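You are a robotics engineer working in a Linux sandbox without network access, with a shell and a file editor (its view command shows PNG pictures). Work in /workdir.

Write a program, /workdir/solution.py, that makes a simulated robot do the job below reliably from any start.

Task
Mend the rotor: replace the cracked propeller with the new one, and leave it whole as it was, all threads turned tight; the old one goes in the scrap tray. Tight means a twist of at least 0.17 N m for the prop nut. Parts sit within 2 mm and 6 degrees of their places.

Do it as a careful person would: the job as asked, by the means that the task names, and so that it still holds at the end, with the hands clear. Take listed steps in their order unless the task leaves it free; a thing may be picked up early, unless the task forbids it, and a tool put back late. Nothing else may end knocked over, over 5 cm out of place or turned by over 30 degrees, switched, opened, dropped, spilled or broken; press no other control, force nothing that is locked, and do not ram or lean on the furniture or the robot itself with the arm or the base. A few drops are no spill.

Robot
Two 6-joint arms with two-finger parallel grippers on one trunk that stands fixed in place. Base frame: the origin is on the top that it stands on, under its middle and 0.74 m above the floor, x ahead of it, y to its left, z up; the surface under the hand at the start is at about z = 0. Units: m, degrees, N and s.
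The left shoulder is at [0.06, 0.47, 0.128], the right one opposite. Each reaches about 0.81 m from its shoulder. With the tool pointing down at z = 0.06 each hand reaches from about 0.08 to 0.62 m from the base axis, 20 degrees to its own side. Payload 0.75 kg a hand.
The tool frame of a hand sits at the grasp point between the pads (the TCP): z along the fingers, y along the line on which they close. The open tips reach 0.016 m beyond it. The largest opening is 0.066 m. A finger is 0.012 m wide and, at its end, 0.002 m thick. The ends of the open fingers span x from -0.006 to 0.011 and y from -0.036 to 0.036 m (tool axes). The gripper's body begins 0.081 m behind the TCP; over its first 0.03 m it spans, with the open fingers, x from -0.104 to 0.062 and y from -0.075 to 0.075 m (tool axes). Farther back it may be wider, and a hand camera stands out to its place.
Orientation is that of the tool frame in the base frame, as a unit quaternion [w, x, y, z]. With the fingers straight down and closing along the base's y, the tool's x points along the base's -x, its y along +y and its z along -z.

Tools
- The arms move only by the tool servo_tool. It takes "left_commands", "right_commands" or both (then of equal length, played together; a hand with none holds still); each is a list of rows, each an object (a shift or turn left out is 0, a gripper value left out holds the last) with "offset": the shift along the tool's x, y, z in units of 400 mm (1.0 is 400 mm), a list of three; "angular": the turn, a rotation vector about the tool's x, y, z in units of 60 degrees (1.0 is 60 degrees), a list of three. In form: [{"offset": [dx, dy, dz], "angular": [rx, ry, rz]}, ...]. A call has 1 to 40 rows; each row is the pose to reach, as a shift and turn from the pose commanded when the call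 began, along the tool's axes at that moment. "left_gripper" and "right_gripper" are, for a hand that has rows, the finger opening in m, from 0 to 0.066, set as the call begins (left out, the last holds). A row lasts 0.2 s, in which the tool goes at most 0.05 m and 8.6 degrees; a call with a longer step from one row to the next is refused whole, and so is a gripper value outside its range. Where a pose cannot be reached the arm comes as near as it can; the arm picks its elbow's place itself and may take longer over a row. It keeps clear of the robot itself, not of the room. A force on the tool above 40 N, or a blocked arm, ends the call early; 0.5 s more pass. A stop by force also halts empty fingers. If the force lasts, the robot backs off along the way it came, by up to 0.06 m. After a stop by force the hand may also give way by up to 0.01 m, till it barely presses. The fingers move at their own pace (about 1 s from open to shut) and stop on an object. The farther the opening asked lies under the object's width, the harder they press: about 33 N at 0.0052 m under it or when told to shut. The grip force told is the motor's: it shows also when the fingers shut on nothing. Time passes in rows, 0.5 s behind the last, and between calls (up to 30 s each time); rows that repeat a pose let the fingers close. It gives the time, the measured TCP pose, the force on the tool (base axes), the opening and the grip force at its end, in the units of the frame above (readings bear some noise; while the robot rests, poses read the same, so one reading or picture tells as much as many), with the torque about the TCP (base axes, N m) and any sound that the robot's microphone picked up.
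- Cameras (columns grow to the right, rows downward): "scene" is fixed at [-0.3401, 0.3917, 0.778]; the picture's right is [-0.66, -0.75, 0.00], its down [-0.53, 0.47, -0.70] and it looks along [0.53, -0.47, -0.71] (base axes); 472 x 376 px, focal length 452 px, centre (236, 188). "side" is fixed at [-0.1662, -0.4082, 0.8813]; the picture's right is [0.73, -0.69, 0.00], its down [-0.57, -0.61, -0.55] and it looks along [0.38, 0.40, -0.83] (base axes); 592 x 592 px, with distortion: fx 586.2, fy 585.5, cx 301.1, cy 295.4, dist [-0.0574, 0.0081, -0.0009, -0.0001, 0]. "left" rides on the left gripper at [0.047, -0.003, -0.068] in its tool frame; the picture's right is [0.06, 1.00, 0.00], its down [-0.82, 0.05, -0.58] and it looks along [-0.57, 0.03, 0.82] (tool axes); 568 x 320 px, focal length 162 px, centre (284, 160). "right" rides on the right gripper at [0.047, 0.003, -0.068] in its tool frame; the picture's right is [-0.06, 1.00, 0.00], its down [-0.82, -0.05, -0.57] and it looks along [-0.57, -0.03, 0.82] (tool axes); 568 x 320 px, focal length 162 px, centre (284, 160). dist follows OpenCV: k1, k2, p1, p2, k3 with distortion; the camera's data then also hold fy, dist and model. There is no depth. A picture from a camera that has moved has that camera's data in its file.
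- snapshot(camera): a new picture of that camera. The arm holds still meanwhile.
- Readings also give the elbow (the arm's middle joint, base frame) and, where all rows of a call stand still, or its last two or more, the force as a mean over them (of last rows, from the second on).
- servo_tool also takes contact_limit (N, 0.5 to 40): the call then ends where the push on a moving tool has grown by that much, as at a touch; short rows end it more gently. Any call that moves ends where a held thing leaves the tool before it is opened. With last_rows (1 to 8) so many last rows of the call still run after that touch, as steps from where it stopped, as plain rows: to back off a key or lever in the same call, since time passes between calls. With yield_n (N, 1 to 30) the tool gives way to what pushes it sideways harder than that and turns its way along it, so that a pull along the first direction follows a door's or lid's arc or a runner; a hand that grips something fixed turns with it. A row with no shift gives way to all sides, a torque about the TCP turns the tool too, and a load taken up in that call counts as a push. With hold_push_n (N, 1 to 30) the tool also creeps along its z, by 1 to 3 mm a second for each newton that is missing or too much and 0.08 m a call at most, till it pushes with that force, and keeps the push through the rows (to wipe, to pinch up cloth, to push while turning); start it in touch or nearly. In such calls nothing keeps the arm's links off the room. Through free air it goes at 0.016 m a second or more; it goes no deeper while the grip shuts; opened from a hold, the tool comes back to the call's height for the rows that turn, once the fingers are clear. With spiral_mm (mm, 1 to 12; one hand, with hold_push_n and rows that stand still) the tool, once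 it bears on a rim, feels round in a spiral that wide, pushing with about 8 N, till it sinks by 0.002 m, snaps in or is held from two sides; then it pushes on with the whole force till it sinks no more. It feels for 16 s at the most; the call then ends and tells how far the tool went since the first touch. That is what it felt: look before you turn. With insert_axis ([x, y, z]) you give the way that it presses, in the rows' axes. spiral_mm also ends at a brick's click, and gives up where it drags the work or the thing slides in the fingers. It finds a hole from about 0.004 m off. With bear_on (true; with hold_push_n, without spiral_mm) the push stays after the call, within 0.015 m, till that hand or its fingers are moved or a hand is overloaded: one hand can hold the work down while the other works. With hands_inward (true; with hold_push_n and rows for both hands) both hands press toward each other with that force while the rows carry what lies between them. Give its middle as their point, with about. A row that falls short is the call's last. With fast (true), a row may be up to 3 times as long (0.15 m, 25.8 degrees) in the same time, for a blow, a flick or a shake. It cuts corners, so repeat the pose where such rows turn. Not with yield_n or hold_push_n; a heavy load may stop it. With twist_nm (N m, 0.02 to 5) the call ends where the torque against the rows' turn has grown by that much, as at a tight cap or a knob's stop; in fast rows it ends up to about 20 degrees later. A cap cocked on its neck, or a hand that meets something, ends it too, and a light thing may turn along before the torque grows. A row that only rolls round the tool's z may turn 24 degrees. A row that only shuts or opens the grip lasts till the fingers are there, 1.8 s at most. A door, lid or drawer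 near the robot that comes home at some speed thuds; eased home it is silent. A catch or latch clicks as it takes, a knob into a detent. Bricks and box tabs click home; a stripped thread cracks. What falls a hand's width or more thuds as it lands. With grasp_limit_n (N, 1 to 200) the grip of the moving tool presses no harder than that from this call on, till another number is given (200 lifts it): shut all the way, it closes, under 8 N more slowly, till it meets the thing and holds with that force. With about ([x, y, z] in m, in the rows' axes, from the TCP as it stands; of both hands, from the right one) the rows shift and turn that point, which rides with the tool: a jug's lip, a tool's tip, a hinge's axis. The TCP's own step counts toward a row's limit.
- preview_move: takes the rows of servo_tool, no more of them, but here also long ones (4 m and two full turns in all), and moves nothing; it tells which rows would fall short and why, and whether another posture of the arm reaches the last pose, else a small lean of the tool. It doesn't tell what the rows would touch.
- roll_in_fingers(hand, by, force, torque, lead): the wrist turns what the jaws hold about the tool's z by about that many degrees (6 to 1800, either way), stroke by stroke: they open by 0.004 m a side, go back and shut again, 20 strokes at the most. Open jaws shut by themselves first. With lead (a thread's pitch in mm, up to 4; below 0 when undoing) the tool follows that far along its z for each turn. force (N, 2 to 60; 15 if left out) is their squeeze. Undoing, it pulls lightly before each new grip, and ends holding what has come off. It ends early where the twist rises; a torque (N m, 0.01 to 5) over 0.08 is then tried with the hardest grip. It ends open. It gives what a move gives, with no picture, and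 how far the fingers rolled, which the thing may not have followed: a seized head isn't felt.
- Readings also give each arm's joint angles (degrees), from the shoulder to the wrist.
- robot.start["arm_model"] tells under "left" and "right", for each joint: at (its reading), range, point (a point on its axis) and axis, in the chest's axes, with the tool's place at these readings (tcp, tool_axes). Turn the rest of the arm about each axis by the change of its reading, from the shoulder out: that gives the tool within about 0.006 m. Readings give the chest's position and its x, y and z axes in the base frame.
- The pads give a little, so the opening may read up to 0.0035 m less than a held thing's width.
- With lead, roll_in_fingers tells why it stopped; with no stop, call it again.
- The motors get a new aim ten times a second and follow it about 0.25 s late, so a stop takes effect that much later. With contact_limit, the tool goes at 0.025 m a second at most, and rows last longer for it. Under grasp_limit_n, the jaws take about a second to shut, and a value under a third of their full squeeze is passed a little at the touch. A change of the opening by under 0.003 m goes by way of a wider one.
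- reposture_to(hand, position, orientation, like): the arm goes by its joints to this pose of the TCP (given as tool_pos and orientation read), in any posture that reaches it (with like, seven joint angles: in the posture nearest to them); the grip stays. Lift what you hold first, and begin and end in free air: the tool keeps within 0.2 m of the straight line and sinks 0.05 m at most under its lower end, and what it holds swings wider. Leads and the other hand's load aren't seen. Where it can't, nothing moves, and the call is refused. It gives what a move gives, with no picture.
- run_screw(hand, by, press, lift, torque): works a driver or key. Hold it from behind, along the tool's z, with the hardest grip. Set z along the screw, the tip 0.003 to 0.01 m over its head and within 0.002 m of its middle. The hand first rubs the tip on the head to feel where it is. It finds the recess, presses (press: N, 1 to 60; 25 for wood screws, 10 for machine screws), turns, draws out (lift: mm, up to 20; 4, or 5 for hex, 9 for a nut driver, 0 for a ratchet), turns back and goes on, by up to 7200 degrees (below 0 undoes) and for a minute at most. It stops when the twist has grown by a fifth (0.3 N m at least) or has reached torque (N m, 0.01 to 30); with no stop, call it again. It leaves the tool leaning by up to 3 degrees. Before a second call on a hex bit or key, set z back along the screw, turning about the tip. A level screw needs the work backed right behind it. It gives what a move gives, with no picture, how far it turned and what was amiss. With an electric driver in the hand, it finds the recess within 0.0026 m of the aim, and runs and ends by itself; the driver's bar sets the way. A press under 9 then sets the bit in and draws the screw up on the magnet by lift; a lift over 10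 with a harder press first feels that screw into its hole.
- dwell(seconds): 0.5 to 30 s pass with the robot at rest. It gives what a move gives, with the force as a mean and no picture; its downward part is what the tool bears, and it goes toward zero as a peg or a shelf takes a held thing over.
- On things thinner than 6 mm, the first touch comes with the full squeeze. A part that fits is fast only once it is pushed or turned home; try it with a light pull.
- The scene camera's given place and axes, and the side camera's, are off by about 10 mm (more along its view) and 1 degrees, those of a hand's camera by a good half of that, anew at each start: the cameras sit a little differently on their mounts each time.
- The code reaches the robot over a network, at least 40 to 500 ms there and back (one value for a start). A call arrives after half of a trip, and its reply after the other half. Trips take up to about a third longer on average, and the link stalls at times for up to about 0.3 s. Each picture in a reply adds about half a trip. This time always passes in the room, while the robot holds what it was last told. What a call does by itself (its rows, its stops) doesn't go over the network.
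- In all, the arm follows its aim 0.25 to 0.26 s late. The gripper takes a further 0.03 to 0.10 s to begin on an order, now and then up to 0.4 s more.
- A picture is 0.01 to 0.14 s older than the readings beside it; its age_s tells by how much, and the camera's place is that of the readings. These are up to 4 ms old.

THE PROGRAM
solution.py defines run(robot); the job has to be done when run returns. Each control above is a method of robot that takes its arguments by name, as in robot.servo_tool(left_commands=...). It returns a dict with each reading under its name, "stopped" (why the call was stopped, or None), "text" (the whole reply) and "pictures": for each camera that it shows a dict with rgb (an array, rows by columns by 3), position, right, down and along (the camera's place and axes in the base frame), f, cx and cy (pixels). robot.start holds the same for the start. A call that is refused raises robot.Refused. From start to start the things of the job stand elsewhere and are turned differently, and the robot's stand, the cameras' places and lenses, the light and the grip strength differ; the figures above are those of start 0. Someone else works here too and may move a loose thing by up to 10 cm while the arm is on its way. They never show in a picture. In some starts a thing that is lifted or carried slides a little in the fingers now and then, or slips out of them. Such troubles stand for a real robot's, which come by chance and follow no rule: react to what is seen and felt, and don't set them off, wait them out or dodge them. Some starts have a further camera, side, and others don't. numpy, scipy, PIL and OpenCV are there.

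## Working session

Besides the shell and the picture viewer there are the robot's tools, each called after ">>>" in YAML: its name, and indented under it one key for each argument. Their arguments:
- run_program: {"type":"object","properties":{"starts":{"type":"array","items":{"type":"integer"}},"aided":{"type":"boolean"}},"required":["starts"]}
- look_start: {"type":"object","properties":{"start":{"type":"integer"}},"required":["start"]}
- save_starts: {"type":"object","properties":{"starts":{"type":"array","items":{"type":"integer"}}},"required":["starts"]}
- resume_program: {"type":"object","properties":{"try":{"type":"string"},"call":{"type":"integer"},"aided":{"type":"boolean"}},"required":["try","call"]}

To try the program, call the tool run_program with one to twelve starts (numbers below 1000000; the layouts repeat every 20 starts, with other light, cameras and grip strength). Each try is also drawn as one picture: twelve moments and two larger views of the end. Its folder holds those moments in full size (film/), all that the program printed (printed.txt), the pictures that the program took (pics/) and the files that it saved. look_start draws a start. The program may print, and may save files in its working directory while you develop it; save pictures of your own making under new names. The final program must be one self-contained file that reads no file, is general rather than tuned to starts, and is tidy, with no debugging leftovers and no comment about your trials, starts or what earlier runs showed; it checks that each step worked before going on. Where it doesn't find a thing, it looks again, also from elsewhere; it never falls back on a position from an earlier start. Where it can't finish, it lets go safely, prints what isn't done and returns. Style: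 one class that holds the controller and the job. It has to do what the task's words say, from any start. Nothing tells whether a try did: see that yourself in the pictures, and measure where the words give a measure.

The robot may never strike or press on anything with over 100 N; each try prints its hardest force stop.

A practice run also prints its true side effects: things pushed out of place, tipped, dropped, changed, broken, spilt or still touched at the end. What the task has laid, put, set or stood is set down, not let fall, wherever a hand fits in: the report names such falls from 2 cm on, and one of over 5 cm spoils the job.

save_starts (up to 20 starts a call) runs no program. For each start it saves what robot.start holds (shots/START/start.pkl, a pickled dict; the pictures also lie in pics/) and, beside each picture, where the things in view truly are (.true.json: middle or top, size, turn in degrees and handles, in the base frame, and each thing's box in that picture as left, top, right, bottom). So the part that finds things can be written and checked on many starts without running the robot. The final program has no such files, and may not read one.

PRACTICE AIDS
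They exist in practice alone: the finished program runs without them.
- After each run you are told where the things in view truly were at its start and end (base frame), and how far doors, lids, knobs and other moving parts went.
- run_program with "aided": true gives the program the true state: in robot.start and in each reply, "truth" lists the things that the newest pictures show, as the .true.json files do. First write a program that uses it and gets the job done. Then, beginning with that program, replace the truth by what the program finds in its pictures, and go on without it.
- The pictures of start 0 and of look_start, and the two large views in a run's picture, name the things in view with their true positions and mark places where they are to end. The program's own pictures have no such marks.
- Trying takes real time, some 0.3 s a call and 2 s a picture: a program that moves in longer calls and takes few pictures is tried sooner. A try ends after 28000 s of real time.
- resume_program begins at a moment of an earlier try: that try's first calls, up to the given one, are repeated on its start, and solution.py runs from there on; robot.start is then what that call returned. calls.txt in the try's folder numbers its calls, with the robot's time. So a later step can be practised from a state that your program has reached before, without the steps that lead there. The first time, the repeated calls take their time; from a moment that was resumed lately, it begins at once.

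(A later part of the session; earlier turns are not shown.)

```bash
cd /workdir; ls; ls dev; cat dev/final.sh; grep "INJECT\|MISHAP" runs/031_start*/log.txt | cut -c1-200 | head -80
```

```text
__pycache__
dev
pics
runs
shots
solution.py
start0
__pycache__
a1.py
a2.py
a3.py
a4.py
a5.py
a6.py
a7.py
a8.py
b1.py
b2.py
b3.py
base.py
brk.py
dbg.py
depths.py
e1.py
e2.py
e3.py
e4.py
edit.py
final.py
final.sh
final_v1.py
fingers.py
head.py
head_old.py
inject.py
inject2.py
inject3.py
job.py
job_v1.py
job_v2.py
job_v3.py
job_v4.py
kin.py
lib.py
main.py
mk.sh
mont.py
mounts.pkl
ov.pkl
plan.py
poses.pkl
prop.pkl
r1.py
resume.py
standfit.py
summ.py
t1.py
tools.py
vis.py
x1.py
#!/bin/bash
cd /workdir/dev
python3 - <<'P'
src=open('head.py').read()+open('job.py').read()
lines=[l for l in src.split('\n') if 'self.note(' not in l and '# DEV' not in l]
out='\n'.join(lines).rstrip('\n')+'\n\n\ndef run(robot):\n    RotorRepair(robot).run()\n'
open('final.py','w').write(out)
for i,l in enumerate(out.split('\n'),1):
    if len(l)>120: print('long',i,len(l))
P
python3 -m py_compile final.py && cp final.py ../solution.py
runs/031_start600/log.txt:[88 145s] INJECT lift prop nut [ -0.42   0.71 156.96]
runs/031_start600/log.txt:[89 146s] MISHAP the prop nut has slipped out of the fingers [ 196.1     6.    180.   -122.36  131.9    -0.18] true(200,10,151 y-62 t0)
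runs/031_start600/log.txt:[142 209s] INJECT down prop washer [316.62  69.97  26.86]
runs/031_start600/log.txt:[143 210s] MISHAP the prop washer has slipped out of the fingers [ 319.9    69.9    43.6     0.39 -178.85    1.69] true(318,74,5 y-18 t0)
runs/031_start600/log.txt:[193 261s] INJECT down cracked propeller [250.21 252.28  30.94]
runs/031_start600/log.txt:[194 262s] MISHAP the cracked propeller has slipped out of the fingers [254.1  252.6   50.8    1.45 178.8   -2.01] true(253,261,11 y-2 t0)
runs/031_start600/log.txt:[237 317s] INJECT over new propeller [ -0.12   0.11 153.91]
runs/031_start600/log.txt:[238 318s] MISHAP the new propeller has slipped out of the fingers [ 197.4    22.    166.   -127.75  126.37    1.36] true(200,10,119 y-90 t0)
runs/031_start600/log.txt:[306 399s] MISHAP the fingers do not close on the prop washer [ 320.5    68.7    32.6    23.38 -178.14   -0.43] true(337,1,5 y-17 t0)
runs/031_start600/log.txt:[337 434s] INJECT over prop washer [ -0.07   0.8  156.67]
runs/031_start600/log.txt:[338 435s] MISHAP the prop washer has slipped out of the fingers [ 196.2     1.7   174.9  -107.71 -139.34   -1.34] true(144,42,49 y-70 t98)
runs/031_start600/log.txt:[373 471s] MISHAP the fingers do not close on the prop washer [ 250.9   255.7    46.2   -68.88 -166.17   -0.06] true(566,-867,-735 y175 t0)
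runs/031_start600/log.txt:[397 497s] MISHAP the fingers do not close on the prop washer [249.1  258.8   48.9   68.37 166.41   0.16] true(566,-867,-735 y175 t0)
runs/031_start600/log.txt:[421 525s] MISHAP the fingers do not close on the prop washer [247.7  256.4   47.3   68.53 166.19   0.02] true(566,-867,-735 y175 t0)
runs/031_start604/log.txt:[75 133s] INJECT lift prop nut [  0.01  -0.58 159.93]
runs/031_start604/log.txt:[76 134s] MISHAP the prop nut has slipped out of the fingers [ 298.4    60.1   182.2   137.89 -115.11    1.16] true(300,60,151 y-55 t0)
runs/031_start604/log.txt:[129 193s] INJECT down prop washer [178.67  59.42  30.31]
runs/031_start604/log.txt:[130 195s] MISHAP the prop washer has slipped out of the fingers [ 177.9    55.6    46.8  -125.8  -127.26    0.05] true(180,59,5 y-122 t0)
runs/031_start604/log.txt:[179 242s] INJECT down cracked propeller [353.79 308.75  31.14]
runs/031_start604/log.txt:[180 244s] MISHAP the cracked propeller has slipped out of the fingers [358.2  308.6   46.9   -0.33 178.52  -0.51] true(356,309,11 y0 t0)
runs/031_start604/log.txt:[227 300s] INJECT over new propeller [ -0.68  -0.14 151.13]
runs/031_start604/log.txt:[228 301s] MISHAP the new propeller has slipped out of the fingers [ 300.8    56.6   164.4  -113.49  121.49   18.85] true(300,60,119 y-89 t0)
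runs/031_start604/log.txt:[309 397s] INJECT over prop washer [  0.33   0.11 154.58]
runs/031_start604/log.txt:[310 399s] MISHAP the prop washer has slipped out of the fingers [ 300.1    58.1   172.1   -88.34 -155.92    0.62] true(300,60,130 y-92 t0)
runs/031_start604/log.txt:[388 471s] INJECT over prop nut [  0.14   0.14 154.46]
runs/031_start604/log.txt:[389 473s] MISHAP the prop nut has slipped out of the fingers [298.7   59.1  172.    88.69 154.85  -0.24] true(300,60,151 y-46 t0)
runs/031_start609/log.txt:[80 151s] INJECT lift prop nut [  0.51   1.15 153.29]
runs/031_start609/log.txt:[81 152s] MISHAP the prop nut has slipped out of the fingers [ 202.2    19.    176.1  -123.78  130.43    0.26] true(200,10,151 y-61 t0)
runs/031_start609/log.txt:[134 223s] INJECT down prop washer [322.05  87.28  29.81]
runs/031_start609/log.txt:[135 224s] MISHAP the prop washer has slipped out of the fingers [ 321.5    85.4    45.7  -125.01 -128.45   -0.07] true(321,82,5 y-109 t0)
runs/031_start609/log.txt:[183 280s] INJECT down cracked propeller [253.65 263.98  32.23]
runs/031_start609/log.txt:[184 281s] MISHAP the cracked propeller has slipped out of the fingers [ 256.2   263.8    47.1     1.79 -179.51    0.34] true(255,260,11 y-2 t0)
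runs/031_start609/log.txt:[230 346s] INJECT over new propeller [ -0.33  -0.04 152.87]
runs/031_start609/log.txt:[231 348s] MISHAP the new propeller has slipped out of the fingers [ 196.7    17.1   175.3   121.99 -131.88    0.34] true(200,10,119 y-90 t0)
runs/031_start609/log.txt:[325 465s] INJECT over prop washer [ -0.18   0.11 153.16]
runs/031_start609/log.txt:[326 467s] MISHAP the prop washer has slipped out of the fingers [ 204.     15.7   173.7  -106.98 -142.09    0.26] true(200,10,130 y169 t0)
runs/031_start609/log.txt:[378 528s] MISHAP the prop nut has moved [313.8  143.    58.7  109.75 142.48  -0.23] true(309,87,10 y-59 t0)
runs/031_start609/log.txt:[418 584s] INJECT over prop nut [ -0.31   0.08 155.02]
runs/031_start609/log.txt:[419 585s] MISHAP the prop nut has slipped out of the fingers [ 201.4    19.4   175.2  -105.22 -141.23   -3.62] true(200,10,151 y-151 t0)
runs/031_start610/log.txt:[76 143s] INJECT lift prop nut [  0.09   0.04 155.07]
runs/031_start610/log.txt:[77 145s] MISHAP the prop nut has slipped out of the fingers [ 298.6   -32.9   173.9  -168.74  -62.42    0.13] true(300,-40,151 y-53 t0)
runs/031_start610/log.txt:[92 166s] MISHAP the prop nut has slipped out of the fingers [ 276.2   -22.8   159.     13.7  -177.35   -0.56] true(300,-40,151 y-127 t0)
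runs/031_start610/log.txt:[153 254s] INJECT down prop washer [179.16 -41.27  25.43]
runs/031_start610/log.txt:[154 255s] MISHAP the prop washer has slipped out of the fingers [ 179.2   -37.9    41.8  -128.46  125.91   -1.56] true(195,-52,5 y-59 t0)
runs/031_start610/log.txt:[204 318s] INJECT down cracked propeller [359.76 210.81  25.14]
runs/031_start610/log.txt:[205 319s] MISHAP the cracked propeller has slipped out of the fingers [360.8  211.    43.     7.94 163.66  -3.57] true(357,202,11 y9 t0)
runs/031_start610/log.txt:[254 386s] INJECT over new propeller [ -0.46  -0.11 153.38]
runs/031_start610/log.txt:[255 387s] MISHAP the new propeller has slipped out of the fingers [ 298.7   -30.    168.5   127.36 -125.4    -2.2 ] true(300,-40,119 y-90 t0)
runs/031_start610/log.txt:[333 485s] INJECT over prop washer [  0.34   0.8  154.27]
runs/031_start610/log.txt:[334 487s] MISHAP the prop washer has slipped out of the fingers [ 300.6   -29.6   167.4    91.24 -153.79    0.69] true(300,-40,130 y-164 t0)
runs/031_start610/log.txt:[396 555s] INJECT over prop nut [  0.22  -0.1  155.02]
runs/031_start610/log.txt:[397 556s] MISHAP the prop nut has slipped out of the fingers [299.3  -30.9  171.1  -89.86 154.01   2.48] true(300,-40,151 y14 t0)
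runs/031_start611/log.txt:[78 149s] INJECT lift prop nut [ -0.34  -1.05 156.42]
runs/031_start611/log.txt:[79 150s] MISHAP the prop nut has slipped out of the fingers [ 248.2     6.9   182.2   128.75 -125.72    1.1 ] true(250,10,151 y-64 t0)
runs/031_start611/log.txt:[133 221s] INJECT down prop washer [128.15   4.46  30.36]
runs/031_start611/log.txt:[134 223s] MISHAP the prop washer has slipped out of the fingers [ 127.7     1.9    46.8  -126.77 -126.79   -1.54] true(132,11,5 y-111 t0)
runs/031_start611/log.txt:[183 280s] INJECT down cracked propeller [304.02 257.79  30.07]
runs/031_start611/log.txt:[184 282s] MISHAP the cracked propeller has slipped out of the fingers [306.1  258.3   45.4    0.74 179.21  -1.93] true(305,241,11 y3 t0)
runs/031_start611/log.txt:[232 351s] INJECT over new propeller [ -0.02   0.31 156.55]
runs/031_start611/log.txt:[233 352s] MISHAP the new propeller has slipped out of the fingers [ 253.     14.2   171.9   128.76 -125.52   -0.51] true(250,10,119 y-89 t0)
runs/031_start611/log.txt:[325 474s] INJECT over prop washer [ -0.04  -0.09 152.77]
runs/031_start611/log.txt:[326 475s] MISHAP the prop washer has slipped out of the fingers [ 248.9     6.9   175.5   -90.11 -154.41    0.65] true(250,10,130 y-81 t0)
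runs/031_start611/log.txt:[394 552s] INJECT over prop nut [ -0.5    0.62 153.81]
runs/031_start611/log.txt:[395 553s] MISHAP the prop nut has slipped out of the fingers [247.     9.   175.7   89.88 153.75  -0.58] true(250,10,151 y-51 t0)
runs/031_start617/log.txt:[77 153s] INJECT lift prop nut [ -0.45  -0.26 165.64]
runs/031_start617/log.txt:[78 154s] MISHAP the prop nut has slipped out of the fingers [  98.6   -85.9   189.   -152.98  -94.38   -0.21] true(100,-90,151 y-55 t0)
runs/031_start617/log.txt:[94 179s] MISHAP the prop nut has slipped out of the fingers [  72.4   -86.5   158.2    46.77 -170.82   -1.56] true(100,-90,151 y-129 t0)
runs/031_start617/log.txt:[166 299s] INJECT down prop washer [ -24.87 -145.72   27.22]
runs/031_start617/log.txt:[167 300s] MISHAP the prop washer has slipped out of the fingers [ -26.7  -144.     42.4  -164.06   72.44    0.29] true(-21,-150,5 y-39 t0)
runs/031_start617/log.txt:[224 376s] INJECT down cracked propeller [158.76 160.22  30.21]
runs/031_start617/log.txt:[225 377s] MISHAP the cracked propeller has slipped out of the fingers [161.3  160.5   45.7   -0.52 170.98  -1.44] true(158,160,11 y-1 t0)
runs/031_start617/log.txt:[269 441s] INJECT over new propeller [ -0.41   0.18 153.37]
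runs/031_start617/log.txt:[270 442s] MISHAP the new propeller has slipped out of the fingers [  98.4   -83.4   171.2  -123.03  128.55    0.5 ] true(100,-90,119 y90 t0)
runs/031_start617/log.txt:[327 515s] MISHAP the prop washer has moved [ -26.5  -143.2    53.8  -165.85   69.18    0.12] true(-34,-205,5 y-38 t0)
runs/031_start617/log.txt:[364 562s] INJECT over prop washer [  0.57   0.37 154.21]
runs/031_start617/log.txt:[365 563s] MISHAP the prop washer has slipped out of the fingers [  99.1   -83.5   172.1   125.56 -128.83   -1.52] true(100,-90,130 y-56 t0)
runs/031_start617/log.txt:[437 655s] INJECT over prop nut [  0.25  -0.24 153.21]
runs/031_start617/log.txt:[438 656s] MISHAP the prop nut has slipped out of the fingers [  97.7   -87.7   170.1  -124.74  129.11    3.45] true(100,-90,151 y47 t0)
```

```bash
cd /workdir; wc -l dev/head.py dev/job.py; cat dev/head.py
```

```text
  258 dev/head.py
  841 dev/job.py
 1099 total
"""Mend the rotor: change the cracked propeller on the thrust stand.

Lengths are in mm and angles in degrees; poses are 4x4 matrices. The arms' readings are some
millimetres and degrees off, so each hand measures with its own camera where things lie in the
frame of its own readings, and moves in that frame.
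"""
from contextlib import suppress
from functools import partial
from itertools import product
from types import SimpleNamespace

import cv2
import numpy as np
from scipy.spatial.transform import Rotation

HANDS = ('left', 'right')
SIDE = {'left': 1, 'right': -1}
OPEN = 66.0
TIP = 16.0
WRIST = 200.0
REACH = 588.0
CRUISE = 210.0

# Directions in log-RGB along which a body stands out from what surrounds it.
DARK = (-1 / 3, -1 / 3, -1 / 3)
LIGHT = (1 / 3, 1 / 3, 1 / 3)
BLUE = (-1.0, 0.0, 1.0)
WARM = (1.5, 0.5, -2.0)
WOOD = (1.5, 0.7, -1.4)
RED = (1.0, -1.0, 0.0)
ANY = (0.0, 0.0, 0.0)


def pose(x=0.0, y=0.0, z=0.0, rx=0.0, ry=0.0, rz=0.0):
    """A shift and a rotation vector as a matrix."""
    out = np.eye(4)
    out[:3, :3] = Rotation.from_rotvec([rx, ry, rz], degrees=True).as_matrix()
    out[:3, 3] = x, y, z
    return out


def vector(matrix):
    """The inverse of pose()."""
    return np.r_[matrix[:3, 3], Rotation.from_matrix(matrix[:3, :3]).as_rotvec(degrees=True)]


def inverse(matrix):
    return np.linalg.inv(matrix)


def transform(matrix, points):
    return np.asarray(points) @ matrix[:3, :3].T + matrix[:3, 3]


def wrap(angle, period=360.0):
    return (angle + period / 2) % period - period / 2


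def heading(direction):
    return np.degrees(np.arctan2(direction[1], direction[0]))


def turned(place, rotation):
    """A pose turned about its own origin by a rotation vector in the base frame."""
    out = pose(0, 0, 0, *rotation) @ place
    out[:3, 3] = place[:3, 3]
    return out


def tilt(direction):
    """The rotation vector that leans the vertical over into a direction."""
    axis = np.cross((0, 0, 1), direction)
    return axis * np.degrees(np.arccos(np.clip(direction[2], -1, 1))) / max(np.linalg.norm(axis), 1e-9)


def down(x, y, z, yaw):
    """A tool pose with the fingers straight down and the camera on the side opposite to yaw."""
    return pose(x, y, z, rz=yaw) @ pose(ry=180)


def cylinder(radius, *heights):
    angles = np.linspace(0, 2 * np.pi, 40, endpoint=False)
    return np.array([[radius * np.cos(a), radius * np.sin(a), z] for z in heights for a in angles])


def box(xs, ys, zs):
    return np.array([[x, y, z] for x in xs for y in ys for z in zs], float)


def body(corners, cue=None, margin=3, weight=1.0):
    """A convex body. Its outline is matched if it has a cue; it hides what lies behind it if it has a margin."""
    return SimpleNamespace(corners=corners, cue=cue, margin=margin, weight=weight)


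def project(view, points):
    return points[..., :2] / np.maximum(points[..., 2:], 1.0) * view.focal + view.centre


def sample(image, pixels):
    flat = pixels.astype(np.float32).reshape(-1, pixels.shape[-2], 2)
    parts = [cv2.remap(image, flat[i:i + 30000], None, cv2.INTER_LINEAR, borderMode=cv2.BORDER_REPLICATE)
             for i in range(0, len(flat), 30000)]
    return np.concatenate(parts).reshape(pixels.shape[:-1] + image.shape[2:])


def log_colours(view, mask, blur):
    """The picture's log colours; not a number where it is masked or ends."""
    levels = np.log(cv2.GaussianBlur(view.image, (0, 0), blur) + 12)
    levels[mask > 0] = levels[[0, -1]] = levels[:, [0, -1]] = np.nan
    return levels


def outline(view, place, bodies, mask, gap=1.5):
    """Visible points on the silhouettes of bodies, listed front to back, and the mask of what they hide."""
    mask = mask.copy()
    height, width = mask.shape
    to_camera = inverse(view.camera) @ place
    found = [(np.zeros((0, 3)), np.zeros((0, 2)), np.zeros((0, 3)), np.zeros(0), np.zeros(0))]
    for index, item in enumerate(bodies):
        seen = transform(to_camera, item.corners)
        ahead = seen[:, 2] > 5
        if ahead.sum() < 3:
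            continue
        pixels = project(view, seen[ahead])
        hull = cv2.convexHull(pixels.astype(np.float32), returnPoints=False)[:, 0]
        if item.cue and ahead.all():
            step = pixels[np.roll(hull, -1)] - pixels[hull]
            length = np.linalg.norm(step, axis=1)
            run = np.r_[0, np.cumsum(length)]
            at = np.linspace(0, run[-1], int(np.clip(run[-1] / gap, 12, 600)), endpoint=False) + 1e-3
            side = np.searchsorted(run, at) - 1
            a, b = hull[side], np.roll(hull, -1)[side]
            t = (at - run[side]) / length[side]
            u, v = np.rint(pixels[a] + t[:, None] * step[side]).astype(int).T
            t = (t * seen[a, 2] / (t * seen[a, 2] + (1 - t) * seen[b, 2]))[:, None]
            keep = (u > 3) & (u < width - 4) & (v > 3) & (v < height - 4)
            keep[keep] = mask[v[keep], u[keep]] == 0
            count = keep.sum()
            found.append(((item.corners[a] * (1 - t) + item.corners[b] * t)[keep],
                          (step[side][:, ::-1] * (1, -1) / length[side, None])[keep],
                          np.tile(item.cue, (count, 1)), np.full(count, item.weight), np.full(count, index)))
        if item.margin:
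            polygon = np.rint(np.clip(pixels[hull], -3000, 3000)).astype(np.int32)
            cv2.fillConvexPoly(mask, polygon, 1)
            cv2.polylines(mask, [polygon], True, 1, item.margin)
    points, normals, cues, weights, owners = map(np.concatenate, zip(*found))
    return SimpleNamespace(points=points, normals=normals, cues=cues, weights=weights, owners=owners, mask=mask)


def contrast(difference, cues):
    """How well a difference of log colours across an edge agrees with its cue."""
    return np.where(cues.any(-1), (difference * cues).sum(-1), 0.6 * np.linalg.norm(difference, axis=-1))


def find_edges(view, pixels, edge, reach):
    """The offset along each normal to the likeliest edge with the right contrast, and how clear it is."""
    steps = np.arange(-reach - 2, reach + 2.01, 0.5)
    profile = sample(view.image, pixels[:, None] + steps[None, :, None] * edge.normals[:, None])
    slope = np.linalg.norm(profile[:, 2:] - profile[:, :-2], axis=2)[:, 2:-2]
    level = np.log(profile + 12)
    across = level[:, :-8] + level[:, 1:-7] - level[:, 8:] - level[:, 7:-1]
    agreement = np.clip(2 * contrast(across, edge.cues[:, None]), 0, 1)
    middle, steps = slope[:, 1:-1], steps[4:-4]
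    peak = (middle >= slope[:, :-2]) & (middle >= slope[:, 2:])
    merit = np.sqrt(middle) * agreement * peak * np.exp(-0.5 * (steps / reach) ** 2)
    row, best = np.arange(len(pixels)), merit.argmax(1)
    a, b, c = slope[row, best], slope[row, best + 1], slope[row, best + 2]
    offset = steps[best] + 0.25 * (a - c) / np.minimum(a - 2 * b + c, -1e-3)
    return offset, (merit[row, best] > 0) * agreement[row, best] * np.clip(b / 15, 0, 1)


def search(view, place, bodies, mask, spans, pivot=np.eye(4), blur=2.5, count=1):
    """The best poses of a grid about place, 25 mm apart at least; spans gives (range, step) by axis."""
    edge = outline(view, place, bodies, view.clear, gap=1.5 * blur)
    if len(edge.points) < 8:
        return [place]
    axes = [np.arange(-spans[k][0], spans[k][0] + 1e-6, spans[k][1]) if k in spans else [0.0]
            for k in ('x', 'y', 'z', 'rx', 'ry', 'rz')]
    grid = np.stack(np.meshgrid(*axes), -1).reshape(-1, 6)
    levels = log_colours(view, mask, blur / 2)
    to_camera = inverse(view.camera) @ place @ pivot
    points = transform(inverse(pivot), edge.points)
    merit = []
    for part in np.array_split(grid, len(grid) // 4000 + 1):
        turn = Rotation.from_rotvec(part[:, 3:], degrees=True).as_matrix()
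        pixels = project(view, transform(to_camera, points @ turn.transpose(0, 2, 1) + part[:, None, :3]))
        across = sample(levels, pixels - blur * edge.normals) - sample(levels, pixels + blur * edge.normals)
        merit.append(np.clip(np.nan_to_num(contrast(across, edge.cues)), 0, 0.6) @ edge.weights)
    merit, best = np.concatenate(merit), []
    for _ in range(count):
        best.append(grid[merit.argmax()])
        merit[np.linalg.norm(grid[:, :3] - best[-1][:3], axis=1) < 25] = -1
    return [place @ pivot @ pose(*b) @ inverse(pivot) for b in best]


def fit(view, place, bodies, mask, sigma, pivot=np.eye(4), prior=None, reaches=(5, 3.5, 2.5, 2, 2)):
    """Refine a pose on the picture's edges. sigma tells how far it may lie from the prior, about the pivot."""
    origin = (place if prior is None else prior) @ pivot
    current = place @ pivot
    stiffness = np.diag(np.asarray(sigma, float) ** -2)
    for reach in reaches:
        edge = outline(view, current @ inverse(pivot), bodies, mask)
        if len(edge.points) < 8:
            return SimpleNamespace(place=place, score=0.0, shares=np.zeros(len(bodies)))
        points = transform(inverse(pivot), edge.points)
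        target = project(view, transform(inverse(view.camera) @ current, points))
        offset, clarity = find_edges(view, target, edge, reach)
        target += offset[:, None] * edge.normals
        for narrowing in 0.6 ** np.arange(4):
            to_camera = inverse(view.camera) @ current
            seen = transform(to_camera, points)
            error = ((target - project(view, seen)) * edge.normals).sum(1)
            weight = clarity * edge.weights / (1 + (error / max(0.35, 0.45 * reach * narrowing)) ** 2) ** 2 / 0.36
            shift = np.c_[edge.normals, -(edge.normals * seen[:, :2]).sum(1) / seen[:, 2]] * view.focal / seen[:, 2:]
            shift = shift @ to_camera[:3, :3]
            jacobian = np.c_[shift, np.radians(np.cross(points, shift))]
            pull = jacobian.T @ (weight * error) - stiffness @ vector(inverse(origin) @ current)
            current = current @ pose(*np.linalg.solve(jacobian.T @ (jacobian * weight[:, None]) + stiffness, pull))
    matched = clarity * (np.abs(error) < 0.9)
    shares = [matched[edge.owners == k].sum() / max(8, (edge.owners == k).sum()) for k in range(len(bodies))]
    return SimpleNamespace(place=current @ inverse(pivot), score=matched.mean(), shares=np.array(shares))


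def moved(bodies, place, matched=True):
    return [body(transform(place, b.corners), b.cue if matched else None, b.margin, b.weight) for b in bodies]


def fingers(corners, opening, cue=None, margin=7):
    return [body((corners + (0, opening / 2, 0)) * (1, side, 1), cue, margin) for side in (-1, 1)]


def propeller(cue):
    """Bore, pin holes, blade roots, hub and blades; the blades lie along y."""
    sections = ((19, 8.0, 2.4), (62, 13.7, 3.4), (104, 11.0, 1.7), (128, 7.4, 0.4), (141, 2.4, 0.0))
    blade = np.array([[s * width, radius, 6.5 - s * rise] for radius, width, rise in sections for s in (1, -1)])
    return ([body(cylinder(4.17, 13), DARK, 0, 2)]
            + [body(cylinder(1.76, 13) + (s * 10.85, 0, 0), DARK, 0, 2) for s in (-1, 1)]
            + [body(box((-8, 8), (s * 12, s * 19), (2, 11)), margin=1) for s in (-1, 1)]
            + [body(cylinder(16.5, 0, 13), cue)] + [body(blade * (s, s, 1), cue, 5) for s in (-1, 1)])


# One finger, in the tool frame, with y counted outward from its pad.
FINGER_TIP = np.array([[12.53, 10.78, -4], [9.11, 0.03, 16.04], [-1.22, 0.01, 16.01], [-17.85, 4.65, -30]])
FINGER = np.r_[FINGER_TIP, [[9.1, 2.5, 16], [18, 22, -30], [18, 4, -30], [-18, 22, -30], [24, 40, -55],
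                            [-31, 4, -55], [24, 4, -55]]]

# Each part has its frame at the middle of its underside; the stand has its own on the table, under the shaft.
NUT = [body(cylinder(4.33, 19), DARK, 0), body(cylinder(14.5, 3.2, 19), WARM)]
WASHER = [body(cylinder(4.7, 9), ANY, 0), body(cylinder(15.5, 0, 9), BLUE)]
TRAY = [body(np.r_[box((-165, 165), (-47, 47), (0, 28)), box((-157, 157), (-55, 55), (0, 28))], RED)]
TRAY_RIM = np.r_[box(range(-164, 165, 8), (-54, 54), (14, 28)), box((-164, 164), range(-48, 49, 8), (14, 28))]
BLADES = box((-14, 0, 14), range(-140, 141, 10), (112, 125))
BLADE_TIPS = box((0,), (-140, 140), (6.5,))
SHAFT_TOP, THREAD_PITCH, THREAD_TURNS = 148.0, 1.25, 6.1
STAND = [body(cylinder(4, 112, SHAFT_TOP)), body(cylinder(17.3, 107, 112)), body(box((-7, 7), (-32, -20), (80, 104))),
         body(cylinder(23.96, 107.3), BLUE), body(box((15, 62), (-16, 16), (30, 85)), margin=4),
         body(cylinder(28.0, 73.1, 74.7), LIGHT, weight=0.5), body(box((-62, -28), (-35, 35), (8, 22)), margin=2),
         body(box((-60, 60), (-60, 60), (0, 8)), DARK)]
```

```bash
cd /workdir; dev/final.sh; sed -n 259,700p solution.py
```

```text
HOVER = SHAFT_TOP + 18
STROKE = 320.0
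THREAD_TOP = 134 + THREAD_PITCH * THREAD_TURNS
SURE = 0.55
ATTEMPTS = 5

# Cross sections of the half open hand: z, least x, greatest x and half width, in the tool frame.
HAND = np.array([[-200, -104, 62, 75], [-81, -104, 62, 75], [-68, -35, 55, 70], [-55, -31, 24, 65],
                 [-30, -18, 18, 47], [-4, -8, 13, 36], [16, -2, 10, 28]], float)

# Where the left hand goes to look over the table (x, y, yaw); the right hand mirrors it.
LOOKOUTS = ((230, 330, -90), (180, 200, -40), (280, 130, -140), (250, 400, -10), (260, 300, -175), (230, 330, 70))


def part(name, bodies, width, height, seat, offset, state):
    """A loose part. seat is the height of its underside on the stand, offset its place across the fingertips."""
    return SimpleNamespace(name=name, bodies=bodies, width=width, height=height, seat=seat, offset=offset,
                           bladed=len(bodies) > 2, state=state, place=None, grip=None, spot=None)


class RotorRepair:
    def __init__(self, robot):
        self.robot = robot
        self.state = dict(robot.start)
        self.shoulder = {h: 1000 * (np.array(self.state['chest position']) + self.state['arm_model'][h]['point'][1])
                         for h in HANDS}
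        self.level = {h: np.zeros(3) for h in HANDS}
        self.command = {h: self.reading(h) for h in HANDS}
        self.mount = {h: inverse(self.reading(h)) @ self.camera_pose(self.state['pictures'][h]) for h in HANDS}
        self.nut = part('prop nut', NUT, 29, 19, 134, 0.0, 'on')
        self.washer = part('prop washer', WASHER, 31, 9, 125, 3.0, 'on')
        self.old = part('cracked propeller', propeller(WARM), 33, 13, 112, 3.0, 'on')
        self.new = part('new propeller', propeller(WOOD), 33, 13, 112, 3.0, 'loose')
        self.parts = self.nut, self.washer, self.old, self.new
        self.stand = {}
        self.tray = self.obstacles = self.fitter = self.busy = None

    # ------------------------------------------------------------------ readings

    def reading(self, hand):
        w, x, y, z = self.state[hand + '_orientation']
        return pose(*1000 * np.array(self.state[hand + '_tool_pos']),
                    *Rotation.from_quat([x, y, z, w]).as_rotvec(degrees=True))

    def azimuth(self, hand, place):
        """The yaw at which the wrist is in the middle of its range."""
        return heading(place[:2, 3] - self.shoulder[hand][:2])

    def levelled(self, hand, place, sign=1):
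        """A pose as read, corrected for the hand's unread tilt; with sign -1, the way back."""
        return turned(place, sign * pose(rz=self.azimuth(hand, place))[:3, :3] @ self.level[hand])

    def tool(self, hand):
        return self.levelled(hand, self.reading(hand))

    def aim(self, hand):
        return self.levelled(hand, self.command[hand])

    def opening(self, hand):
        return 1000 * self.state[hand + '_opening']

    def reaches(self, hand, place):
        wrist = transform(self.levelled(hand, place, -1), (0, 0, -WRIST))
        return np.linalg.norm(wrist - self.shoulder[hand]) < REACH

    def nearer(self, place):
        return min(HANDS, key=lambda h: np.linalg.norm(place[:2, 3] - self.shoulder[h][:2]))

    # ------------------------------------------------------------------ motion

    def send(self, hand, steps, opening=None, **options):
        """Play steps (shift and rotation vector from the present command); tell whether they ran to their end."""
        options[hand + '_commands'] = [{'offset': (s[:3] / 400).tolist(), 'angular': (s[3:] / 60).tolist()}
                                       for s in steps]
        if opening is not None:
            options[hand + '_gripper'] = float(np.clip(opening, 0, OPEN)) / 1000
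        self.state.update(self.robot.servo_tool(**options))
        if self.state['stopped'] or 'hold_push_n' in options:
            self.command[hand] = self.reading(hand)
        else:
            self.command[hand] = self.command[hand] @ pose(*steps[-1])
        for item in self.parts:
            if item.state == 'held' and not self.holds(hand, item):
                raise RuntimeError(f'the {item.name} has slipped out of the fingers')
        return not self.state['stopped']

    def split(self, hand, place):
        """Position, lean and yaw of a tool pose, with the yaw inside the wrist's range."""
        lean, middle = tilt(-place[:3, 2]), self.azimuth(hand, place)
        return np.r_[place[:3, 3], lean, middle + wrap(heading(-turned(place, -lean)[:3, 0]) - middle)]

    def move(self, hand, target, opening=None, step=30.0):
        """Aim at a pose along a straight line, bent only where it would graze the trunk."""
        first, last = self.split(hand, self.aim(hand)), self.split(hand, target)
        change, middle = last - first, (first + last) / 2
        if np.hypot(*middle[:2]) < min(160, np.hypot(*first[:2]), np.hypot(*last[:2])) - 15:
            middle[:2] *= 185 / np.hypot(*middle[:2])
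            for end in (pose(*middle[:6]) @ down(0, 0, 0, middle[6]), target):
                self.move(hand, end, opening, step)
            return
        turn = np.linalg.norm(change[3:6]) + abs(change[6])
        count = int(np.ceil(max(np.linalg.norm(change[:3]) / step, turn / 8, 1e-6)))
        path = [self.levelled(hand, pose(*p[:6]) @ down(0, 0, 0, p[6]), -1)
                for p in np.linspace(first, last, count + 1)[1:]]
        for i in range(0, count, 20):
            back = inverse(self.command[hand])
            if not self.send(hand, [vector(back @ p) for p in path[i:i + 20]], opening):
                raise RuntimeError(self.state['stopped'])

    def travel(self, hand, target, opening=None, step=30.0):
        """Rise, cross above everything on the table, and come down to a pose."""
        start = self.aim(hand)
        change = self.split(hand, target) - self.split(hand, start)
        if np.linalg.norm(change[:2]) > 60 or np.linalg.norm(change[3:]) > 25:
            for end in (start, target):
                if end[2, 3] < CRUISE - 15:
                    self.move(hand, pose(z=CRUISE - end[2, 3]) @ end, opening, step)
        self.move(hand, target, opening, step)

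    def miss(self, hand, target):
        """How far the tool is from a pose: shift and rotation vector in the base frame."""
        now = self.tool(hand)
        return np.r_[now[:3, 3] - target[:3, 3], vector(now @ inverse(target))[3:]]

    def eased(self, hand, target, limit=1.2):
        """The target, pitched a little about its TCP so that the shoulder, which sticks most, can stay put."""
        wrist, goal = (transform(p, (0, 0, -WRIST)) for p in (self.tool(hand), target))
        forearm = wrist - 1000 * np.array(self.state[hand + '_elbow'])
        axis = pose(rz=self.azimuth(hand, target))[:3, 1]
        lever = forearm @ np.cross(axis, goal - target[:3, 3])
        pitch = np.degrees(forearm @ (wrist - goal) * lever / (lever ** 2 + 1e8))
        return turned(target, axis * np.clip(pitch, -limit, limit))

    def settle(self, hand, target, across, along, stride=12.0):
        """Correct the aim until the soft arm really reads the pose; give up where something is in the way."""
        gain, before = 0.7, np.inf
        for _ in range(18):
            miss = self.miss(hand, self.eased(hand, target))
            if np.hypot(*miss[:2]) < across and abs(miss[2]) < along and np.linalg.norm(miss[3:]) < 0.7 + across / 2:
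                return True
            if np.linalg.norm(self.state[hand + '_wrist_force']) > 24 or abs(self.miss(hand, self.aim(hand))[2]) > 45:
                break
            stuck = abs(miss[2]) > along and abs(miss[2] - before) < 0.5
            gain, before = min(1.5 * gain, 2.0) if stuck else 0.7, miss[2]
            shift = np.clip(-miss[:3] * (0.7, 0.7, gain), -stride, stride)
            self.move(hand, pose(*shift) @ turned(self.aim(hand), -0.7 * miss[3:]))
        return False

    def rise(self, hand, height, across, along, stride=9.0):
        """Go straight up from rest; first take up the shoulder's friction, which would drag the hand inward."""
        target = pose(z=height) @ self.tool(hand)
        hinge = pose(*self.shoulder[hand], rz=self.azimuth(hand, target))
        self.move(hand, hinge @ pose(ry=-1.8) @ inverse(hinge) @ self.aim(hand))
        self.settle(hand, target, across, along, stride)

    def press(self, hand, force, seconds, turns=(0.0,), **options):
        """Creep straight down until the tool pushes with a force, swinging through turns about the vertical."""
        axis = self.command[hand][:3, :3].T @ (0, 0, -1)
        angles = np.interp(np.linspace(0, 1, int(5 * seconds)), np.linspace(0, 1, len(turns)), turns)
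        steps = [np.r_[0, 0, 0, angle * axis] for angle in angles]
        self.send(hand, steps, hold_push_n=force, insert_axis=axis.tolist(), **options)

    def grip(self, hand, opening, **options):
        return self.send(hand, [np.zeros(6)], opening, **options)

    def roll(self, hand, angle, advance=0.0, rate=20.0, **options):
        """Turn about the tool's axis while advancing along it."""
        count = int(np.ceil(abs(angle) / rate + 1e-6))
        return self.send(hand, np.linspace(0, 1, count + 1)[1:, None] * (0, 0, advance, 0, 0, angle), **options)

    def vantage(self, hand, place, distance, turn=0.0):
        """A pose that points the fingers at a place from a distance, leaning as far as the reach demands."""
        yaw = self.azimuth(hand, place)
        poses = [pose(*place[:3, 3], rz=yaw) @ pose(ry=-lean) @ down(0, 0, distance, turn) for lean in range(0, 46, 3)]
        return next((p for p in poses if self.reaches(hand, p)), poses[-1])

    def clear(self, hand, tool, margin=8.0):
        """Whether the hand has room at a pose."""
        blades = [BLADES] * ('on' in (self.old.state, self.new.state))
        points = np.r_[transform(self.stand[hand], np.concatenate([self.obstacles] + blades)),
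                       transform(self.tray, TRAY_RIM)]
        x, y, z = transform(inverse(tool), points).T
        low, high, half = (np.interp(z, HAND[:, 0], HAND[:, k]) for k in (1, 2, 3))
        corners = np.concatenate([box(s[1:3], (-s[3], s[3]), s[:1]) for s in HAND[:-2]])
        return (np.max([low - x, x - high, abs(y) - half, z - TIP], 0).min() > margin
                and transform(inverse(self.stand[hand]) @ tool, corners)[:, 2].min() > 4)

    def use(self, hand):
        """Give one hand, or none, the middle of the table; the other draws back."""
        if self.busy not in (None, hand):
            self.travel(self.busy, down(250, SIDE[self.busy] * 400, 290, -SIDE[self.busy] * 45), OPEN)
        self.busy = hand

    # ------------------------------------------------------------------ seeing

    @staticmethod
    def camera_pose(picture):
        axes = np.c_[picture['right'], picture['down'], picture['along']]
        return pose(*1000 * np.array(picture['position']), *Rotation.from_matrix(axes).as_rotvec(degrees=True))

    def look(self, hand, held=None):
        """A new picture from a hand, with its camera's pose and a mask of its fingers and what they hold."""
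        picture = self.robot.snapshot(camera=hand)['pictures'][hand]
        view = SimpleNamespace(image=picture['rgb'].astype(np.float32), focal=picture['f'], hand=hand,
                               centre=np.array([picture['cx'], picture['cy']]) - 0.5, tool=self.tool(hand))
        view.camera = view.tool @ self.mount[hand]
        view.clear = np.zeros(view.image.shape[:2], np.uint8)
        hiding = fingers(FINGER, self.opening(hand)) + (moved(held.bodies, held.grip, False) if held else [])
        view.mask = outline(view, view.tool, hiding, view.clear).mask
        return view

    def calibrate(self, hand):
        """Find where the camera really sits on the hand from the outline of the fingers."""
        nominal, found = self.mount[hand], []
        for (x, y, yaw), opening in product(LOOKOUTS[:3], (OPEN, 40.0, 54.0, 28.0)):
            self.move(hand, down(x, SIDE[hand] * y, 300, SIDE[hand] * yaw))
            self.grip(hand, opening)
            view = self.look(hand)
            shape = fingers(FINGER_TIP, opening, DARK, 0)
            start = search(view, view.tool, shape, view.clear, dict(x=(14, 1), y=(14, 1), z=(27, 1.5)), nominal, 2)[0]
            result = fit(view, start, shape, view.clear, (4, 4, 8, 0.4, 0.4, 0.4), nominal, view.tool)
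            shift = vector(inverse(result.place @ nominal) @ view.camera)
            if result.score < 0.45:
                continue
            for other in found:
                if np.linalg.norm(shift[:3] - other[:3]) < 1.5:
                    self.mount[hand] = nominal @ pose(*(shift + other) / 2)
                    return
            found.append(shift)
        raise RuntimeError(f'the {hand} camera does not show its fingers clearly')

    def overlook(self, hands):
        """Pictures from one lookout after another, each with the place on the table that it shows best."""
        for x, y, yaw in LOOKOUTS:
            for hand in hands:
                self.use(hand)
                place = pose(x, SIDE[hand] * y, rz=SIDE[hand] * yaw)
                self.travel(hand, place @ down(0, 0, 300, 0), OPEN)
                yield self.look(hand), pose(*transform(place, (150, 0, 0)))

    def discover(self, name, hands, spot):
        """Look over the table until spot(view, near, span) is sure of a thing."""
        for view, near in self.overlook(hands):
            result = spot(view, near, 290)
            if result.score > SURE:
                return pose(*result.place[:2, 3], rz=heading(result.place[:3, 0]))
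        raise RuntimeError(f'the {name} is nowhere to be seen')

    def stand_model(self):
        """The stand with what is on it now, front to back."""
        bodies = moved(NUT, pose(z=self.nut.seat)) if self.nut.state == 'on' else []
        top = max([p.seat + p.height for p in (self.washer, self.old, self.new) if p.state == 'on'] + [self.new.seat])
        bodies.append(body(cylinder(4, top, SHAFT_TOP)))
        if self.washer.state == 'on':
            bodies += moved(WASHER[1:], pose(z=self.washer.seat), self.nut.state != 'on')
        for item in (self.old, self.new):
            if item.state == 'on':
                bodies += moved(item.bodies[3:], pose(z=item.seat))
        return bodies + STAND[1:]

    def spot_stand(self, view, near, span):
        bodies, pivot, results = self.stand_model(), pose(z=140), []
        round_parts = (moved(NUT[1:], pose(z=self.nut.seat)) if self.nut.state == 'on' else []) + STAND[1:4]
        for place in search(view, near, round_parts, view.mask, dict(x=(span, 3), y=(span, 3)), blur=2, count=4):
            for yaw in (0, 90):
                start = search(view, place @ pose(rz=yaw), bodies, view.mask, dict(rx=(6, 2), ry=(6, 2), rz=(12, 4)),
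                               pivot, 3)[0]
                results.append(fit(view, start, bodies, view.mask, (20, 20, 10, 4, 4, 10), pivot))
        return max(results, key=lambda r: r.score)

    @staticmethod
    def spot_tray(view, near, span):
        spans = dict(x=(span, 8), y=(span, 8), rz=(12, 6))
        starts = [search(view, near @ pose(rz=yaw), TRAY, view.mask, spans, blur=5)[0] for yaw in range(0, 180, 30)]
        return max((fit(view, s, TRAY, view.mask, (30, 30, 6, 3, 3, 10), reaches=(8, 6, 4, 3, 2)) for s in starts),
                   key=lambda r: r.score)

    def spot_part(self, item, view, near, span):
        pivot, results = pose(z=item.height), []
        twins = [body(cylinder(40, 0, 30) + other.place[:3, 3]) for other in (self.old, self.new)
                 if item.bladed and other is not item and other.state == 'loose']
        mask = outline(view, np.eye(4), twins, view.mask).mask
        round_parts = [item.bodies[0], item.bodies[5 if item.bladed else 1]]
        for place in search(view, near, round_parts, mask, dict(x=(span, 2), y=(span, 2)), blur=1.5, count=6):
            for yaw in range(0, 180, 30) if item.bladed else [0]:
                spans = dict(x=(2, 2), y=(2, 2), rz=(15, 2)) if item.bladed else dict(x=(4, 1), y=(4, 1), z=(12, 4))
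                start = search(view, place @ pose(rz=yaw), item.bodies, mask, spans, pivot, 2)[0]
                results.append(fit(view, start, item.bodies, mask, (10, 10, 8, 4, 4, 10), pivot, reaches=(3, 2)))
        return max(results, key=lambda r: r.score)

    def measure_stand(self, hand, height=178.0, turn=0.0):
        """Measure the stand from above and, as it stands upright, the hand's unread tilt."""
        self.use(hand)
        bodies, pivot = self.stand_model(), pose(z=140)
        for higher, swing in ((0, 0), (25, 35), (60, -35)):
            self.travel(hand, self.vantage(hand, self.stand[hand] @ pivot, height + higher - 140, turn + swing), OPEN)
            view = self.look(hand)
            start = search(view, self.stand[hand], bodies, view.mask, dict(x=(8, 1), y=(8, 1), z=(8, 2)), pivot, 2)[0]
            result = fit(view, start, bodies, view.mask, (8, 8, 8, 2, 2, 3), pivot)
            if result.score < 0.7:
                result = max(result, self.spot_stand(view, self.stand[hand], 75), key=lambda r: r.score)
            if result.score > SURE and (result.shares > SURE).sum() > 2:
                break
        else:
            raise RuntimeError('the stand is not where it was seen')
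        lean = tilt(result.place[:3, 2])
        self.level[hand] = self.level[hand] - pose(rz=-self.azimuth(hand, view.tool))[:3, :3] @ lean
        upright = turned(view.tool, -lean) @ inverse(view.tool)
        self.stand[hand], view.camera = upright @ result.place, upright @ view.camera
        return view

    def inspect(self, hand, item):
        """Look whether a part is on the shaft, and note its place there; return its height, if so."""
        bodies, pivot = item.bodies[1:], pose(z=item.height)
        span = (SHAFT_TOP - item.seat) / 2
        spans = dict(z=(span + 1, 0.5), rz=(90, 2)) if item.bladed else dict(z=(span + 1, 0.5))
        for height, turn in ((178, 0), (190, 30)):
            view = self.measure_stand(hand, height, turn)
            mask = outline(view, self.stand[hand], [body(cylinder(4, SHAFT_TOP - 8, SHAFT_TOP))], view.mask).mask
            start = search(view, self.stand[hand] @ pose(z=item.seat + span), bodies, mask, spans, pivot, 1.5)[0]
            result = fit(view, start, bodies, mask, (0.2, 0.2, 3, 0.5, 0.5, 3), pivot)
            found = vector(inverse(self.stand[hand]) @ result.place)
            if result.score > SURE:
                item.state, item.place = 'on', self.stand[hand] @ pose(z=found[2], rz=found[5])
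                return found[2]
        item.state = 'loose'
        return None

    def seated(self, hand, item):
        height = self.inspect(hand, item)
        return height is not None and height < item.seat + 1.7

    def measure_tray(self, view):
        """Note the place of the tray, and in it that of the old propeller; tell whether the picture shows it."""
        result = self.spot_tray(view, pose(*self.tray[:2, 3]), 130)
        if result.score > SURE:
            self.tray = pose(*result.place[:3, 3], rz=heading(result.place[:3, 0]))
        self.old.spot = inverse(self.stand[view.hand]) @ self.tray @ pose(z=4, rz=90)
        return result.score > SURE

    def in_tray(self, hand):
        """Look whether the old propeller lies inside the tray."""
        for _ in range(2):
            self.use(hand)
            turn = wrap(heading(self.tray[:3, 1]) - self.azimuth(hand, self.tray), 180)
            self.travel(hand, self.vantage(hand, self.tray, 200, turn), OPEN)
            view = self.look(hand)
            if self.measure_tray(view):
                result = self.spot_part(self.old, view, self.tray @ pose(z=4), 30)
                tips = transform(inverse(self.tray) @ result.place, BLADE_TIPS)
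                return result.score > SURE and (abs(tips) < (162, 52, 28)).all()
            self.tray = self.discover('scrap tray', HANDS, self.spot_tray)
        return False

    def measure_part(self, hand, item, span):
        """Refine the place of a loose part near the fingers."""
        view, pivot = self.look(hand), pose(z=item.height)
        spans = dict(x=(span, 1), y=(span, 1), z=(span, 2))
        start = search(view, item.place, item.bodies[:6], view.mask, spans, pivot, 1.5)[0]
        if item.bladed:
            start = search(view, start, item.bodies, view.mask, dict(rx=(6, 2), ry=(24, 4), rz=(6, 1)), pivot, 1.5)[0]
        sigma = (10, 10, 10, 3, 8, 5) if item.bladed else (10, 10, 10, 0.5, 0.5, 1)
        result = fit(view, start, item.bodies, view.mask, sigma, pivot)
        if result.score < 0.5:
            raise RuntimeError(f'the {item.name} has moved')
        item.place = result.place

    def measure_grip(self, hand, item):
        """See how a part sits in the fingers; anything may show through its bore."""
        view, pivot, bore = self.look(hand), pose(z=item.height / 2), item.bodies[0]
        bodies = [body(bore.corners, ANY, bore.margin, bore.weight)] + item.bodies[1:]
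        expected = view.tool @ item.grip
        result = fit(view, expected, bodies, view.mask, (1, 3, 3, 4, 2, 2), pivot)
        if result.score < 0.8:
            start = search(view, expected, bodies, view.mask, dict(y=(9, 1), z=(11, 1), rx=(40, 2)), pivot, 1.5)[0]
            slid = fit(view, start, bodies, view.mask, (1, 5, 5, 8, 2, 2), pivot)
            swing = abs(vector(inverse(expected) @ slid.place)[3])
            if slid.score > result.score + max(0.05, swing / 130):
                result = slid
        if result.score > 0.35:
            item.grip = inverse(view.tool) @ result.place

    def map_table(self, views):
        """Note what the hands must keep clear of, and choose bare table near the stand for the nut and the washer."""
        xs, ys = np.mgrid[-240:301:6, -420:421:6]
        ground, distance = np.stack([xs, ys, 0 * xs], -1), np.hypot(xs, ys)
        pixels = [project(v, transform(inverse(v.camera) @ self.stand[v.hand], ground)) for v in views]
        colours = np.array([sample(log_colours(v, v.mask, 0.8), p) for v, p in zip(views, pixels)])
        colours -= np.nanmedian(colours[:, distance < 200], 1)[:, None, None]
        oddness = np.linalg.norm(colours - 0.75 * colours.mean(3, keepdims=True), axis=3)
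        clutter = np.nan_to_num(oddness, nan=1).min(0)
        leaflet = ground[(np.fmin.reduce(colours @ BLUE) > 0.08) & (np.fmin.reduce(colours @ DARK) < 0.15) & (xs > 110)]

        hand, to_stand = self.fitter, inverse(self.stand[self.fitter])
        self.obstacles = np.concatenate(
            [cylinder(28, *range(10, 115, 13)), cylinder(15, 125, 140, 153), box((45, 62), (-16, 0, 16), (30, 55, 85)),
             transform(to_stand, np.r_[cylinder(50, 10, 30, 50), cylinder(30, *range(70, 400, 25))])]
            + [leaflet[::2] + (0.6 * z, 0, z) for z in range(20, 261, 30)])

        clutter = cv2.dilate(clutter, cv2.getStructuringElement(cv2.MORPH_ELLIPSE, (15, 15)))
        cost = distance + 4000 * np.maximum(clutter - 0.05, 0)
        waiting = [self.washer, self.nut]
        for index in np.argsort(cost, axis=None):
            spot = pose(*ground.reshape(-1, 3)[index])
            if self.washer.spot is not None and np.linalg.norm(spot[:2, 3] - self.washer.spot[:2, 3]) < 58:
                continue
            tool = self.stand[hand] @ spot @ down(0, 0, TIP, -90 * SIDE[hand])
            if self.reaches(hand, pose(z=HOVER) @ tool) and all(self.clear(hand, pose(x=d) @ tool) for d in (-8, 8)):
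                waiting.pop(0).spot = spot
                if not waiting:
                    return
        raise RuntimeError('there is no bare table to put the nut and the washer on')

    def find(self, hand, item):
        """Find a loose part from close by: where it was last, else anywhere. Return the hand that stands over it."""
        def close_look(finder, place):
            self.use(finder)
            self.travel(finder, self.vantage(finder, place, 200), OPEN)
            view = self.look(finder)
            result = self.spot_part(item, view, pose(*place[:2, 3]), 140)
            if result.score > SURE:
                item.place = result.place if item.bladed else pose(*result.place[:3, 3])
            return result.score > SURE

        if close_look(hand, item.place):
            return hand
        for view, near in self.overlook(sorted(HANDS, key=lambda h: h != hand)):
            result = self.spot_part(item, view, near, 290)
            place = pose(*result.place[:2, 3])
            finder = hand if self.reaches(hand, place @ down(0, 0, 100, 0)) else self.nearer(place)
            room = self.clear(finder, self.vantage(finder, place, 200))
            if result.score > 0.45 and room and close_look(finder, place):
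                return finder
        raise RuntimeError(f'the {item.name} is nowhere to be seen')

    # ------------------------------------------------------------------ handling

    def facing(self, hand, item, place, turn=0.0):
        """The same place of a part, spun as far as its symmetry allows to suit the wrist."""
        angle = wrap(self.azimuth(hand, place) + turn - heading(place[:3, 1]))
        return place @ pose(rz=180 * round(angle / 180) if item.bladed else angle)
```

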